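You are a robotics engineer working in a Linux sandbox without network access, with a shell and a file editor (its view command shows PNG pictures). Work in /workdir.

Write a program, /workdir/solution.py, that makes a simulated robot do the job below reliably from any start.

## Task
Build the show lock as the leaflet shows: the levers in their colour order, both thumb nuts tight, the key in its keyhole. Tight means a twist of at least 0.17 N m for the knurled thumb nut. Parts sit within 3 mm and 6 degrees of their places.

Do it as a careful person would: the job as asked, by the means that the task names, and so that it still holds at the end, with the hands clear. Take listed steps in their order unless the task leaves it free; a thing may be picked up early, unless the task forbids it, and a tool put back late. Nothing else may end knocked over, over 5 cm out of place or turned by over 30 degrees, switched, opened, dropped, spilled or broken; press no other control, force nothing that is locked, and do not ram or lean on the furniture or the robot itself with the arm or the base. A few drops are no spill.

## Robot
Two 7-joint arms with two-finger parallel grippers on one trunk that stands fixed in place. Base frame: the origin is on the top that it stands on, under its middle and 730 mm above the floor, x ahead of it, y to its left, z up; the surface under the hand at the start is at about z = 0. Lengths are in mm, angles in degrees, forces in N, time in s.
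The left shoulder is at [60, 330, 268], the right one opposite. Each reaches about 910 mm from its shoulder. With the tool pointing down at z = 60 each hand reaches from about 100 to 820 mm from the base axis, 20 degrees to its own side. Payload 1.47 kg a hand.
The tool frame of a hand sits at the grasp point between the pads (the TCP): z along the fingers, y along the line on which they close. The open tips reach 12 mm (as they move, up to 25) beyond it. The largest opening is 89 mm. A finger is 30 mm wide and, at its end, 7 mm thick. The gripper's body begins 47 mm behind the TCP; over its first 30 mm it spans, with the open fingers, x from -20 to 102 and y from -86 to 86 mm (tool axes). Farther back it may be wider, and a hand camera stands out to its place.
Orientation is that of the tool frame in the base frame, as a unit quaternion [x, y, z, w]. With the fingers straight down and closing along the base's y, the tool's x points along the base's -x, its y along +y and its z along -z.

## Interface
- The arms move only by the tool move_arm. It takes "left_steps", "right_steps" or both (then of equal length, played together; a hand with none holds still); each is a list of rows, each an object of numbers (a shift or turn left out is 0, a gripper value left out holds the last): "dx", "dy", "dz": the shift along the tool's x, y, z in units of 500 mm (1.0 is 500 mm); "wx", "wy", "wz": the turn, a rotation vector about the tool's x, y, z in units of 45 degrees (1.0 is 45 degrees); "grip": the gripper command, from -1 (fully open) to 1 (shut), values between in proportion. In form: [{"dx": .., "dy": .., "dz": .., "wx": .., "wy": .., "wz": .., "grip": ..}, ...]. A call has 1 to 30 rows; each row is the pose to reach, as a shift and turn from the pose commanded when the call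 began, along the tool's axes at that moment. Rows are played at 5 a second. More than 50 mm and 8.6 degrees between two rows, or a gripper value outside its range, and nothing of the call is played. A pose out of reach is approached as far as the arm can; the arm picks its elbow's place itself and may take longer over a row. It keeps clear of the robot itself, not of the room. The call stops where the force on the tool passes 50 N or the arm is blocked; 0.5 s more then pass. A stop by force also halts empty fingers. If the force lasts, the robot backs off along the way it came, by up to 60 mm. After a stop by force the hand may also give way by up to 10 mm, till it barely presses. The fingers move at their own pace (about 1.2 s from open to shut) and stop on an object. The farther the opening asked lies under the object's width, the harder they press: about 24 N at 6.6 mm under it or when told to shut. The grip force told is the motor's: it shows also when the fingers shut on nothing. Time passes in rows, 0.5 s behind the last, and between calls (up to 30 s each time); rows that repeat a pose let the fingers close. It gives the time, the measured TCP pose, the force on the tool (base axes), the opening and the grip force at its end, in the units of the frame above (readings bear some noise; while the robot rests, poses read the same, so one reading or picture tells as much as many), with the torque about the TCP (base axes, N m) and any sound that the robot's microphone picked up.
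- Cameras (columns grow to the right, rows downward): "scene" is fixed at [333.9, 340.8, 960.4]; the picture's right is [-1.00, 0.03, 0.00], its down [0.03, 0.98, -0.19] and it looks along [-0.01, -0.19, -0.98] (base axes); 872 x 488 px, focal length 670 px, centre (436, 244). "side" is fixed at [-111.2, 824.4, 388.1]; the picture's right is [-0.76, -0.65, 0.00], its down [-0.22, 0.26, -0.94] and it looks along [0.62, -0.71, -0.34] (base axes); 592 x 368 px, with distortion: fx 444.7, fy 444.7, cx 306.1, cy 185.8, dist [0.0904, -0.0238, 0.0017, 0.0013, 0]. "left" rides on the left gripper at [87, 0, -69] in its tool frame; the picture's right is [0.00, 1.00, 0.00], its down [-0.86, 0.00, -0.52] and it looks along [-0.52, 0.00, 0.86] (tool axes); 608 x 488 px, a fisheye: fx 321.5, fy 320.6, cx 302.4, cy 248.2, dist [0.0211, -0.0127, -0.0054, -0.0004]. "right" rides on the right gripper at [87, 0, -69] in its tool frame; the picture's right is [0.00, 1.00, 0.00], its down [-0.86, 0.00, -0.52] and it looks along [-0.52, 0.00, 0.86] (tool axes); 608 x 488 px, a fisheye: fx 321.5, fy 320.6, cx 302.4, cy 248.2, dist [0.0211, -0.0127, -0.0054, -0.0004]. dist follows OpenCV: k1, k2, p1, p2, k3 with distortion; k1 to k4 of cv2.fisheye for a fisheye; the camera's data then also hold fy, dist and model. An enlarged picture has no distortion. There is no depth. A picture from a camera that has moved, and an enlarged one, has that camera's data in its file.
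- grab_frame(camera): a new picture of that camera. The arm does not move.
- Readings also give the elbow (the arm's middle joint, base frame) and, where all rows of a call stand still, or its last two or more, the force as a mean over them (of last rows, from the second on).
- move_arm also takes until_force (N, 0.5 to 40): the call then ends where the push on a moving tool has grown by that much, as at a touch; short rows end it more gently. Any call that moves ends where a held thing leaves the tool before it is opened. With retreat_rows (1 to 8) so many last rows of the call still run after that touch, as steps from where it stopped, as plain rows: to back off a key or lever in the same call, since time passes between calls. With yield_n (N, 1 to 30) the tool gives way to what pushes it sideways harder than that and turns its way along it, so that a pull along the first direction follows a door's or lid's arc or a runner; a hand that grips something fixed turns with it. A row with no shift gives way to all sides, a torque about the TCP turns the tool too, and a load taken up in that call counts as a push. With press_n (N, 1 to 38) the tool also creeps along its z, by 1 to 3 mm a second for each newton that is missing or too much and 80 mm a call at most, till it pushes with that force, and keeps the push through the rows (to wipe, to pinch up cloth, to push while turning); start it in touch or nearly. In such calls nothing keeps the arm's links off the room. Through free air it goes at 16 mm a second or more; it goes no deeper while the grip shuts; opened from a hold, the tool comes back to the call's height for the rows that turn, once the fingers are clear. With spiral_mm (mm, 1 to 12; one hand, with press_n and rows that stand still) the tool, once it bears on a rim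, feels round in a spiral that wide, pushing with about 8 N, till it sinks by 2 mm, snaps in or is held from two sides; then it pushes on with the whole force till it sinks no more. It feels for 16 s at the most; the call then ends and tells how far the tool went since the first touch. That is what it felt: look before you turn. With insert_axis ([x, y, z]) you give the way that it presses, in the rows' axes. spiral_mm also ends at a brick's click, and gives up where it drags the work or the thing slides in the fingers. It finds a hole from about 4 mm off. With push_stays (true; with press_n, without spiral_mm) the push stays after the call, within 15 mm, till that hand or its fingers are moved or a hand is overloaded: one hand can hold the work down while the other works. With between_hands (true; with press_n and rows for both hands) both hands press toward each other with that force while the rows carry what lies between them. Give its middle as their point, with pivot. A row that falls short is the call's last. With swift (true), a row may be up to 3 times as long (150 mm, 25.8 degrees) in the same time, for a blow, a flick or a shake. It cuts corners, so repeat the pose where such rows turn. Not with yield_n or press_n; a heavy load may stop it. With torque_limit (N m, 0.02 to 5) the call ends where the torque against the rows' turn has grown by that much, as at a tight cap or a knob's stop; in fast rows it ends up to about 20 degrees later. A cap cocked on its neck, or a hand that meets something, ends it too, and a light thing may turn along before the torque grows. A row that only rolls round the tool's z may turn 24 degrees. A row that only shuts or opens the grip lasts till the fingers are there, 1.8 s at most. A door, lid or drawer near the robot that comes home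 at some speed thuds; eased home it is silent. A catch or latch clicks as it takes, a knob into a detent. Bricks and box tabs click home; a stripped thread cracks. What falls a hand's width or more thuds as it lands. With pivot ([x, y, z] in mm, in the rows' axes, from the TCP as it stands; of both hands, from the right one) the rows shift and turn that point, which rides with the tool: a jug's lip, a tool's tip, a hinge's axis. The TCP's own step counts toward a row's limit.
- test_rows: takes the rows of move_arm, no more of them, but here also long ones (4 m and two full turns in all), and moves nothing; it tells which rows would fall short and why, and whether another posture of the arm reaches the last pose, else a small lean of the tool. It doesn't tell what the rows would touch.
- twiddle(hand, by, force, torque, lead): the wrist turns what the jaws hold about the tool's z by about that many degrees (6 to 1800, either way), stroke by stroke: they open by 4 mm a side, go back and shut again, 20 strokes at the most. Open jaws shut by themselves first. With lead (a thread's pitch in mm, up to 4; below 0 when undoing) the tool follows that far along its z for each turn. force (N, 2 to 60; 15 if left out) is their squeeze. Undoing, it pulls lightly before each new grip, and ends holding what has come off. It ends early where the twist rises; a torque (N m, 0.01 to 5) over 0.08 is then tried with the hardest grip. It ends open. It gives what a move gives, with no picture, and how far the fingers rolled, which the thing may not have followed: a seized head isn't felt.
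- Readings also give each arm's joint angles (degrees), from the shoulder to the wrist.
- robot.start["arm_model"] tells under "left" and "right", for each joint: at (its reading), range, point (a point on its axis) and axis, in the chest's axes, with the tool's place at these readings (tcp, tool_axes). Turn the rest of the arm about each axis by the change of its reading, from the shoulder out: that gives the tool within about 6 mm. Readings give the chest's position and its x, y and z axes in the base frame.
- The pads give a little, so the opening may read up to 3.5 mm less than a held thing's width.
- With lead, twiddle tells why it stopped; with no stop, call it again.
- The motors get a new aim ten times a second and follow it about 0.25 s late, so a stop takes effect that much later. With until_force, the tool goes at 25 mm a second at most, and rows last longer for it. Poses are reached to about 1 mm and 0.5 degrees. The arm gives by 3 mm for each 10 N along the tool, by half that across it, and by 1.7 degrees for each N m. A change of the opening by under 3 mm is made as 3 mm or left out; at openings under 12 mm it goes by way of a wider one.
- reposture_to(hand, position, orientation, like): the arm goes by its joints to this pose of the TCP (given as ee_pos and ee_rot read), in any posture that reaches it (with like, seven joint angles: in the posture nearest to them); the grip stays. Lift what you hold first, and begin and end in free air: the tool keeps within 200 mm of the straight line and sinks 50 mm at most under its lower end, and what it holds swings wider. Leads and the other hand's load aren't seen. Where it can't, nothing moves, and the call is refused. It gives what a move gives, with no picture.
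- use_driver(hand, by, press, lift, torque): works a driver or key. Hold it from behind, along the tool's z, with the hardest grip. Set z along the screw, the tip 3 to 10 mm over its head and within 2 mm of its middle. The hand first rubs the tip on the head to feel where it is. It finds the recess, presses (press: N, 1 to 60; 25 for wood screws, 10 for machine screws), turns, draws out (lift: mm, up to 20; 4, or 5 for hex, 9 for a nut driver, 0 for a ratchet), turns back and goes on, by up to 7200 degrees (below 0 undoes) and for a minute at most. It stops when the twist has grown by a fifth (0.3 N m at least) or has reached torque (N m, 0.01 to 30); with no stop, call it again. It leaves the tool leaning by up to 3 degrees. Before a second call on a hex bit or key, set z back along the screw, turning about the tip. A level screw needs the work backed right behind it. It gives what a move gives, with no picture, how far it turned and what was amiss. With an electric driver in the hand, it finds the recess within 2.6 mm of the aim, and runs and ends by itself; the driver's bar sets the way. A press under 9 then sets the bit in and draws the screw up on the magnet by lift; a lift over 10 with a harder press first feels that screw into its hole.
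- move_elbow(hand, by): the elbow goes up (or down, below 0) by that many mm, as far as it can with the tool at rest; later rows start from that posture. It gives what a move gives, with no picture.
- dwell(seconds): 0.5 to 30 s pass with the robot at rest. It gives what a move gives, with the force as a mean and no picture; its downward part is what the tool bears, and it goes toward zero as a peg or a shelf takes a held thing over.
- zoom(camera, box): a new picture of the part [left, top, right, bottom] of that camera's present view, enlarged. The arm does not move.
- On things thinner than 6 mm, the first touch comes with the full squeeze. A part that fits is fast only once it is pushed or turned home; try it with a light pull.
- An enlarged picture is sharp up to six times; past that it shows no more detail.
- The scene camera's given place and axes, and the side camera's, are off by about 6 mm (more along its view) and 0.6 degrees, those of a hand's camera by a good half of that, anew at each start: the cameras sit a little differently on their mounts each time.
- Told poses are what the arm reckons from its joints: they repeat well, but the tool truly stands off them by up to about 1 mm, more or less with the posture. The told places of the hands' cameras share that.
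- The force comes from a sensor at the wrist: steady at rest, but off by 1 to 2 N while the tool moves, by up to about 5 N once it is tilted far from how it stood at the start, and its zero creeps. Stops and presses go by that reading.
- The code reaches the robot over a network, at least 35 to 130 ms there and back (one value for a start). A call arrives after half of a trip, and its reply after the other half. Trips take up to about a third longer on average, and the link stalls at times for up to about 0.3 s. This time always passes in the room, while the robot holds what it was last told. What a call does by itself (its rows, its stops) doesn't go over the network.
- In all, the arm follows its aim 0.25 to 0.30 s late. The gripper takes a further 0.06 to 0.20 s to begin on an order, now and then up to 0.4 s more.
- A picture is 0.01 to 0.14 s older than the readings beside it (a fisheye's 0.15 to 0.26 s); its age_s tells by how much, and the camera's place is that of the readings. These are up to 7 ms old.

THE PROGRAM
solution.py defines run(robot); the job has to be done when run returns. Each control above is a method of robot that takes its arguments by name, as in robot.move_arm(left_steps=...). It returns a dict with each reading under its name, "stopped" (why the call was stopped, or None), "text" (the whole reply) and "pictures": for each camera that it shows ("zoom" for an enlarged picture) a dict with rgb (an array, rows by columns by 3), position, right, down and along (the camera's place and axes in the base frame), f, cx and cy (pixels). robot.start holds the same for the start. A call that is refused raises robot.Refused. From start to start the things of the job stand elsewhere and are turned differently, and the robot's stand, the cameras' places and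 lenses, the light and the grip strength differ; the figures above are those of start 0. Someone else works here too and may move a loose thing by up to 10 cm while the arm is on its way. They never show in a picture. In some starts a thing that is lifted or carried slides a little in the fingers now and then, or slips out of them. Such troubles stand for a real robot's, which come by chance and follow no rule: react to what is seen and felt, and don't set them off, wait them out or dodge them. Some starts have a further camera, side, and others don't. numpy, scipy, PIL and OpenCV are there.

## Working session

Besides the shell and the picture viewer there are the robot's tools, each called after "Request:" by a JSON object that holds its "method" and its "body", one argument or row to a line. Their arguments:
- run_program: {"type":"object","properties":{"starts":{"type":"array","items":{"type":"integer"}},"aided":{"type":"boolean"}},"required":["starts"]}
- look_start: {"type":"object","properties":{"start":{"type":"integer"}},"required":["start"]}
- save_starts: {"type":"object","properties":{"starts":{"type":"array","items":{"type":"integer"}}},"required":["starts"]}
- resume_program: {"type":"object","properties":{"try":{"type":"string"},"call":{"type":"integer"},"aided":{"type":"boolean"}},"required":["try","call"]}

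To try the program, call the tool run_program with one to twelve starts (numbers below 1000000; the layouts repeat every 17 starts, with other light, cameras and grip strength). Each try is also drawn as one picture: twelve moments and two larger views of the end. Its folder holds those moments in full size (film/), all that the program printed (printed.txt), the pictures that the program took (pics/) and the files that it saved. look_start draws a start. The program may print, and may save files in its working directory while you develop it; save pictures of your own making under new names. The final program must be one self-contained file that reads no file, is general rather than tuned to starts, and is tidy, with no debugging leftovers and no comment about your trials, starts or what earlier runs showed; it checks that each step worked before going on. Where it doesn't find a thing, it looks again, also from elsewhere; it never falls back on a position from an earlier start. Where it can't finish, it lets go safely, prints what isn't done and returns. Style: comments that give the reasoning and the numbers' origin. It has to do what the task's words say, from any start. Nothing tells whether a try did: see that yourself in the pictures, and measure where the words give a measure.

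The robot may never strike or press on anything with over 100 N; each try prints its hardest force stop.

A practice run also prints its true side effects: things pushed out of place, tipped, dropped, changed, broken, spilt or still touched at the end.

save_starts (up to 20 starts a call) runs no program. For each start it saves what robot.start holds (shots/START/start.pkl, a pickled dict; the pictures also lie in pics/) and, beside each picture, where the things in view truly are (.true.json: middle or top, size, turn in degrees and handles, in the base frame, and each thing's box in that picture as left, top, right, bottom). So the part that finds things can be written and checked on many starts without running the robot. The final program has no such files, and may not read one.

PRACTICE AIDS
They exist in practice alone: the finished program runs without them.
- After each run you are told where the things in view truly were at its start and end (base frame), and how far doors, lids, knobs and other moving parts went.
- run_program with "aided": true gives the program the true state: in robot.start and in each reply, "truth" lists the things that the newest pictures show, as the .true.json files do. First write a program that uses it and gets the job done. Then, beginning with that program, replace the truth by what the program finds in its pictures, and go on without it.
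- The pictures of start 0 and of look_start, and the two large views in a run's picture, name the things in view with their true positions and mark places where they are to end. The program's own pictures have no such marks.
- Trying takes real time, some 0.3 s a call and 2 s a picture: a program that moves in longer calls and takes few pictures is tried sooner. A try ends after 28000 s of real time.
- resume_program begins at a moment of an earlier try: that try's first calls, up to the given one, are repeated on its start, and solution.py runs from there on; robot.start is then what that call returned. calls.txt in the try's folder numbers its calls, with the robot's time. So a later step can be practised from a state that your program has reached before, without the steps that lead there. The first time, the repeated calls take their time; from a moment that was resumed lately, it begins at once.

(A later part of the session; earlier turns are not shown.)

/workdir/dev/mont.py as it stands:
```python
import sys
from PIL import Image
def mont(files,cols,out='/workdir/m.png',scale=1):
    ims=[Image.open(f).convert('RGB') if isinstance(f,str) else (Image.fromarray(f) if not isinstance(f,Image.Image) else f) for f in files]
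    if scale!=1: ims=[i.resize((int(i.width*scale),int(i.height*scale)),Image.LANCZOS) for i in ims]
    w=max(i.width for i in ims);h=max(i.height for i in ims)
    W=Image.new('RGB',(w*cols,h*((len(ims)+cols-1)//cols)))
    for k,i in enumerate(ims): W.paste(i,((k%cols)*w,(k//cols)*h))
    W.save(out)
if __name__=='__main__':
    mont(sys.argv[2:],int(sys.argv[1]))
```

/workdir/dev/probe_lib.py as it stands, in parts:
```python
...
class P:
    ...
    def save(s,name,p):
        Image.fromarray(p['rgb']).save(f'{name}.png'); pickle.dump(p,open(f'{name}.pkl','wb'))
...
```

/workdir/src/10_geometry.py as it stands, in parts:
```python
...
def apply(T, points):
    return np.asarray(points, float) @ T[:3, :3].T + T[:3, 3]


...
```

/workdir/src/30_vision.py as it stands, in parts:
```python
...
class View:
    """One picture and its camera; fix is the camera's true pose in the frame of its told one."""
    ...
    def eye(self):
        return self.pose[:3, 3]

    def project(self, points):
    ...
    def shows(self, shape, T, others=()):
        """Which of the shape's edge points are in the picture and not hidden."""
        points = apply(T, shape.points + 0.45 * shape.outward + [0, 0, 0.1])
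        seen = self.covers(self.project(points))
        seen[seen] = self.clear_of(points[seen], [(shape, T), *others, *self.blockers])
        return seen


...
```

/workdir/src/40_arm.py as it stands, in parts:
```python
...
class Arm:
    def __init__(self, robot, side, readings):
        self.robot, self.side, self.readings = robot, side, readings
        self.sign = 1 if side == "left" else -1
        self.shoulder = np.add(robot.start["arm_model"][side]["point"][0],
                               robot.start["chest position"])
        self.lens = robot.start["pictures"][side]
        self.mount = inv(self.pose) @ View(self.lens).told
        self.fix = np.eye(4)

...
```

```bash
cd /workdir
cat > dev/env.py <<'E'
import sys,glob,json,pickle
sys.path.insert(0,'/workdir/dev')
for f in sorted(glob.glob('/workdir/src/*.py')): exec(compile(open(f).read(),f,'exec'))
from mont import mont
from PIL import Image
def pic(f):
    p=json.load(open(f.replace('.png','.json'))); p['rgb']=np.array(Image.open(f).convert('RGB'))
    for k in ('position','right','down','along'): p[k]=np.array(p[k],float)
    return p
def truth(s):
    T={}
    for f in glob.glob(f'/workdir/shots/{s%17}/pics/*.true.json'):
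        for t in json.load(open(f))['things']: T[(t['name'],tuple(t['centre']))]=t
    return list(T.values())
def overlay(v,things,scale=1,col=((255,0,255),(0,255,255),(255,255,0))):
    im=cv2.resize(v.picture['rgb'],None,fx=scale,fy=scale,interpolation=cv2.INTER_CUBIC)
    for k,(s,T) in enumerate(things):
        m=v.shows(s,T,[t for j,t in enumerate(things) if j!=k])
        for u in v.project(apply(T,s.points[m]))*scale:
            im[int(u[1]),int(u[0])]=col[k%3]; im[int(u[1]),int(u[0])-1]=col[k%3]
    return im
E
cat > dev/t_col.py <<'E'
exec(open('/workdir/dev/env.py').read())
items=[]
for s in range(17):
    for side in ('left','right'): items.append((s,pic(f'shots/{s}/pics/000_{side}.png')))
for s in (1,6,9,15):
    for f in sorted(glob.glob(f'runs/007_start{s}/pics/0[1-9]*_left.png')): items.append((s,pic(f)))
for s in (18,30):
    for p,_ in pickle.load(open(f'runs/008_start{s}/g.pkl','rb'))['sur']: items.append((s,p))
rows={}
mats=[]
for s,p in items:
    v=View(p); rgb=p['rgb'].astype(float)
    g=(rgb[...,1]>1.12*rgb[...,0])&(rgb[...,1]>1.05*rgb[...,2])&(rgb[...,1]>40)
    mat=np.median(rgb[g],0); mats.append(np.r_[s,mat,g.mean()])
    n=np.clip(rgb/mat*[90,135,102],0,255).astype(np.uint8)
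    for t in truth(s):
        c=np.array(t['centre']); 
        if np.hypot(*(c[:2]-v.eye[:2]))>0.75*v.eye[2]: continue
        u=v.project(c[None])[0]
        if not(30<u[0]<578 and 30<u[1]<300): continue
        x,y=u.astype(int); rows.setdefault(t['name'],[]).append(n[y-24:y+24,x-24:x+24])
print(np.round(np.percentile(mats,[0,10,50,90,100],axis=0),2))
W=np.zeros((48*len(rows),48*22,3),np.uint8)
for i,(k,l) in enumerate(rows.items()):
    l=[l[j] for j in np.unique(np.linspace(0,len(l)-1,22).astype(int))]
    for j,a in enumerate(l): W[48*i:48*i+48,48*j:48*j+48]=a
Image.fromarray(cv2.resize(W,None,fx=1.6,fy=1.6,interpolation=cv2.INTER_CUBIC)).save('m.png'); print(list(rows))
E
python3 dev/t_col.py
```

```text
[[  0.    71.    97.    76.     0.16]
 [  1.    83.9  108.9   88.9    0.21]
 [  9.    96.   121.    98.5    0.28]
 [ 18.   109.1  138.2  114.     0.4 ]
 [ 30.   115.   150.   125.     0.47]]
['show lock case', 'red lock lever', 'green lock lever', 'show lock key', 'blue lock lever', 'gold lock lever', 'purple lock lever', 'handle follower', 'clear lock cover', 'cover rest', 'lock bolt', 'knurled thumb nut', 'key block', 'latch bar', 'keyway sleeve', 'pivot collar']
```

View /workdir/m.png

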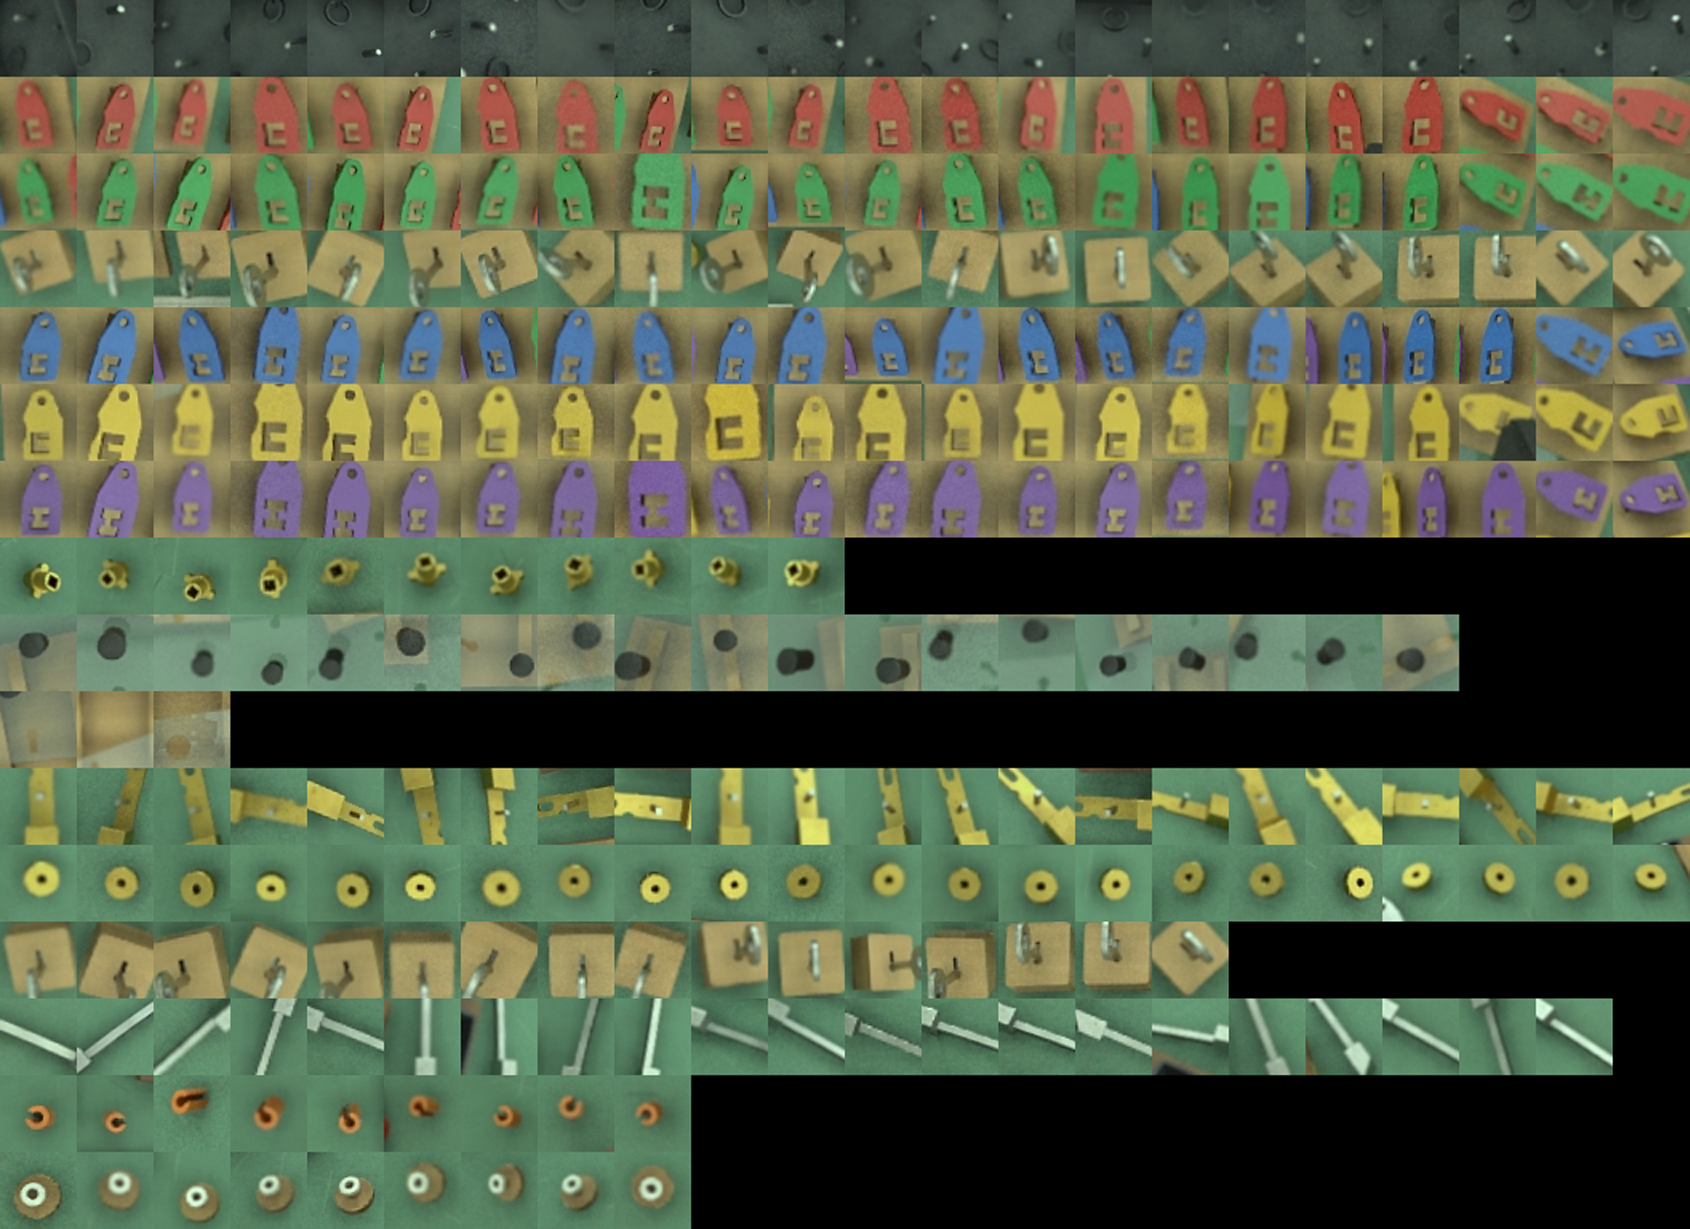

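```bash
cd /workdir && cat > src/35_colour.py <<'E'
# ---------------------------------------------------------------------------------------
# Colours, which say where to look
# ---------------------------------------------------------------------------------------

# Ranges of hue (degrees), saturation and brightness, once the mat is scaled to MAT.
MAT = np.array([96.0, 122.0, 99.0])
COLOURS = {
    "mat": ((85, 175), (0.11, 0.34), (45, 165)),
    "red": ((-15, 11), (0.45, 1), (90, 999)),
    "copper": ((11, 29), (0.5, 1), (90, 999)),
    "wood": ((20, 38), (0.28, 0.62), (95, 999)),
    "brass": ((37, 62), (0.42, 1), (75, 999)),
    "green": ((100, 160), (0.35, 1), (80, 999)),
    "blue": ((195, 240), (0.3, 1), (80, 999)),
    "purple": ((255, 310), (0.25, 1), (80, 999)),
    "steel": ((-30, 330), (0, 0.17), (125, 999)),
    "black": ((-30, 330), (0, 0.35), (0, 88)),
}


def mat_colour(rgb):
    """The mat is the one big greenish area; it tells the light and the camera's colour cast."""
    r, g, b = np.moveaxis(rgb.astype(float), -1, 0)
    return np.median(rgb[(g > 1.1 * r) & (g > 1.05 * b) & (g > 40)], axis=0)


def coloured(rgb, mat, name):
    hsv = cv2.cvtColor((rgb * (MAT / mat)).astype(np.float32), cv2.COLOR_RGB2HSV)
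    hsv[..., 0] = (hsv[..., 0] + 30) % 360 - 30
    low, high = np.transpose(COLOURS[name])
    return ((hsv >= low) & (hsv <= high)).all(-1)


E
cat > dev/t_lab.py <<'E'
exec(open('/workdir/dev/env.py').read())
items=[]
for s in (1,6,9,15): items.append(pic(sorted(glob.glob(f'runs/007_start{s}/pics/0[1-9]*_left.png'))[3]))
for s in (18,30):
    g=pickle.load(open(f'runs/008_start{s}/g.pkl','rb'))['sur']; items+=[g[0][0],g[-1][0]]
pal=dict(mat=(0,70,0),red=(255,0,0),copper=(255,128,0),wood=(130,90,40),brass=(255,255,0),green=(0,255,0),blue=(0,90,255),purple=(200,0,255),steel=(255,255,255),black=(0,255,255))
ims=[]
for p in items:
    v=View(p); m=mat_colour(p['rgb']); o=np.full_like(p['rgb'],100)
    for k in COLOURS: o[coloured(v.image,m,k)]=pal[k]
    ims+=[p['rgb'][:400],o[:400]]
mont(ims,4,scale=.8)
E
python3 dev/t_lab.py
```

```text
(no output)
```

View /workdir/m.png

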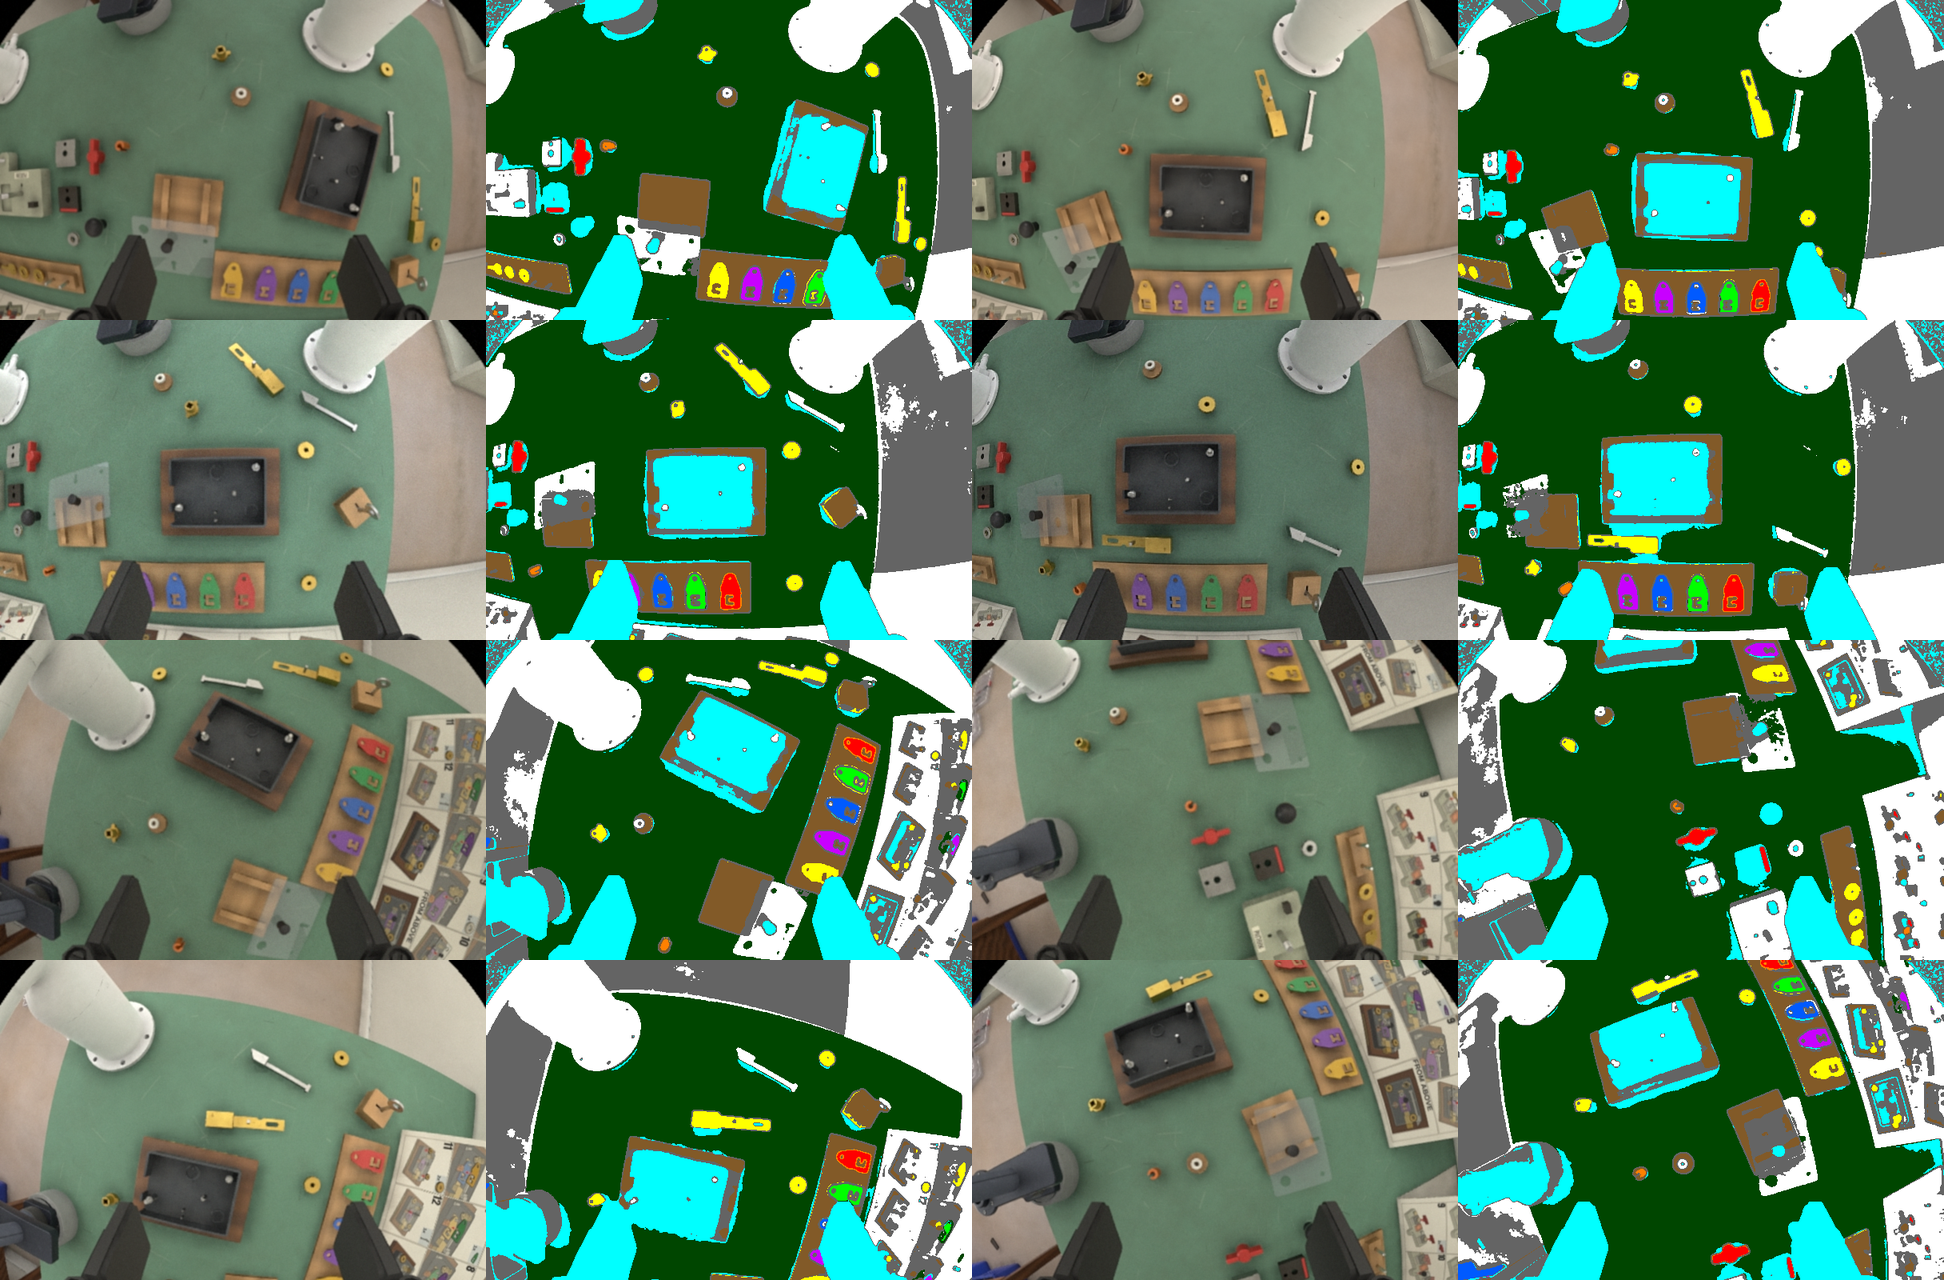

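```bash
cd /workdir && ls runs/004_start0/*.pkl runs/003_start0/*.pkl runs/005_start0/*.pkl runs/006_start0/*.pkl 2>/dev/null | tr '\n' ' '; grep -n -i "key" dev/d_parts2.py | head -20; python3 - <<'E'
import sys,glob; sys.path.insert(0,'dev')
from mont import mont
f=sorted(glob.glob('runs/004_start0/*key*.png')); print(f); mont(f,4,scale=.75)
E
```

```text
runs/003_start0/case_-73.pkl runs/003_start0/case_107.pkl runs/003_start0/case_17.pkl runs/003_start0/case_197.pkl runs/003_start0/case_top.pkl runs/003_start0/case_top0.pkl runs/003_start0/case_top1.pkl runs/003_start0/case_top2.pkl runs/003_start0/case_top3.pkl runs/004_start0/blue_0.pkl runs/004_start0/bolt_0.pkl runs/004_start0/bolt_1.pkl runs/004_start0/bolt_2.pkl runs/004_start0/bolt_3.pkl runs/004_start0/collar_0.pkl runs/004_start0/collar_1.pkl runs/004_start0/cover_0.pkl runs/004_start0/cover_1.pkl runs/004_start0/cover_2.pkl runs/004_start0/foll_0.pkl runs/004_start0/foll_2.pkl runs/004_start0/foll_3.pkl runs/004_start0/gold_0.pkl runs/004_start0/green_0.pkl runs/004_start0/key_0.pkl runs/004_start0/key_1.pkl runs/004_start0/key_2.pkl runs/004_start0/key_3.pkl runs/004_start0/latch_0.pkl runs/004_start0/latch_2.pkl runs/004_start0/latch_3.pkl runs/004_start0/leaf_0.pkl runs/004_start0/leaf_1.pkl runs/004_start0/leaf_2.pkl runs/004_start0/nut_0.pkl runs/004_start0/purple_0.pkl runs/004_start0/red_0.pkl runs/004_start0/red_1.pkl runs/004_start0/red_2.pkl runs/004_start0/sleeve_1.pkl runs/004_start0/sleeve_2.pkl runs/005_start0/g_a.pkl runs/005_start0/g_b.pkl runs/005_start0/g_c.pkl runs/005_start0/own.pkl runs/005_start0/post.pkl runs/006_start0/s.pkl 8:        f=max((fit(s,T,[v],(2,2,1,.3,.3,3),1.5) for T in c),key=lambda f:f.score); Ts.append(f.pose)
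50:    return Shape(prism(rect(-64,64,-g('Y'),g('Y'),g('r')),0,g('t'),[arc(g('fx'),g('fy'),g('fr')),arc(g('ux'),g('uy'),g('sr')),arc(g('vx'),g('vy'),g('sr')),keyhole(g('kx'),g('ky'),g('kr'),g('kw'),g('kl'))],edges='both'),
55:    return Shape(prism(rect(-g('X'),g('X'),-g('X'),g('X'),g('r')),0,g('z'),[keyhole(0,g('y'),g('kr'),g('kw'),g('kl'))]),spacing=.5)
56:do('block',block,dict(X=22,r=3,z=30,y=4,kr=3.7,kw=3.5,kl=11.7),['z'],['key_0','key_1','key_2','key_3'],pose(420,353,0,-74),(-1,0,1),show=2)
57:def key(d):
60:for n,rl in (('key_2',1),('key_3',-1)):
61:    v=View(L('004_start0/'+n),fix); s=key(dict(R=13,r=5.5)); B=pose(420,353,0,-74)
62:    f=max((fit(s,B@pose(0,y,z,pitch=90*sg),[v],(2,2,.3,1,1,.1),2) for y in (1,3,5) for z in (69,71,73) for sg in(1,-1) if (apply(inv(B),v.eye)[0]*sg>0)),key=lambda f:f.score)
63:    d,Ts=refine(key,dict(R=13,r=5.5),['R','r'],[v],[f.pose],freedom=(2,2,.1,.5,.5,.1)); print(np.round(apply(inv(B),Ts[0][:3,3]),2),f.score)
['runs/004_start0/key_0.png', 'runs/004_start0/key_1.png', 'runs/004_start0/key_2.png', 'runs/004_start0/key_3.png']
```

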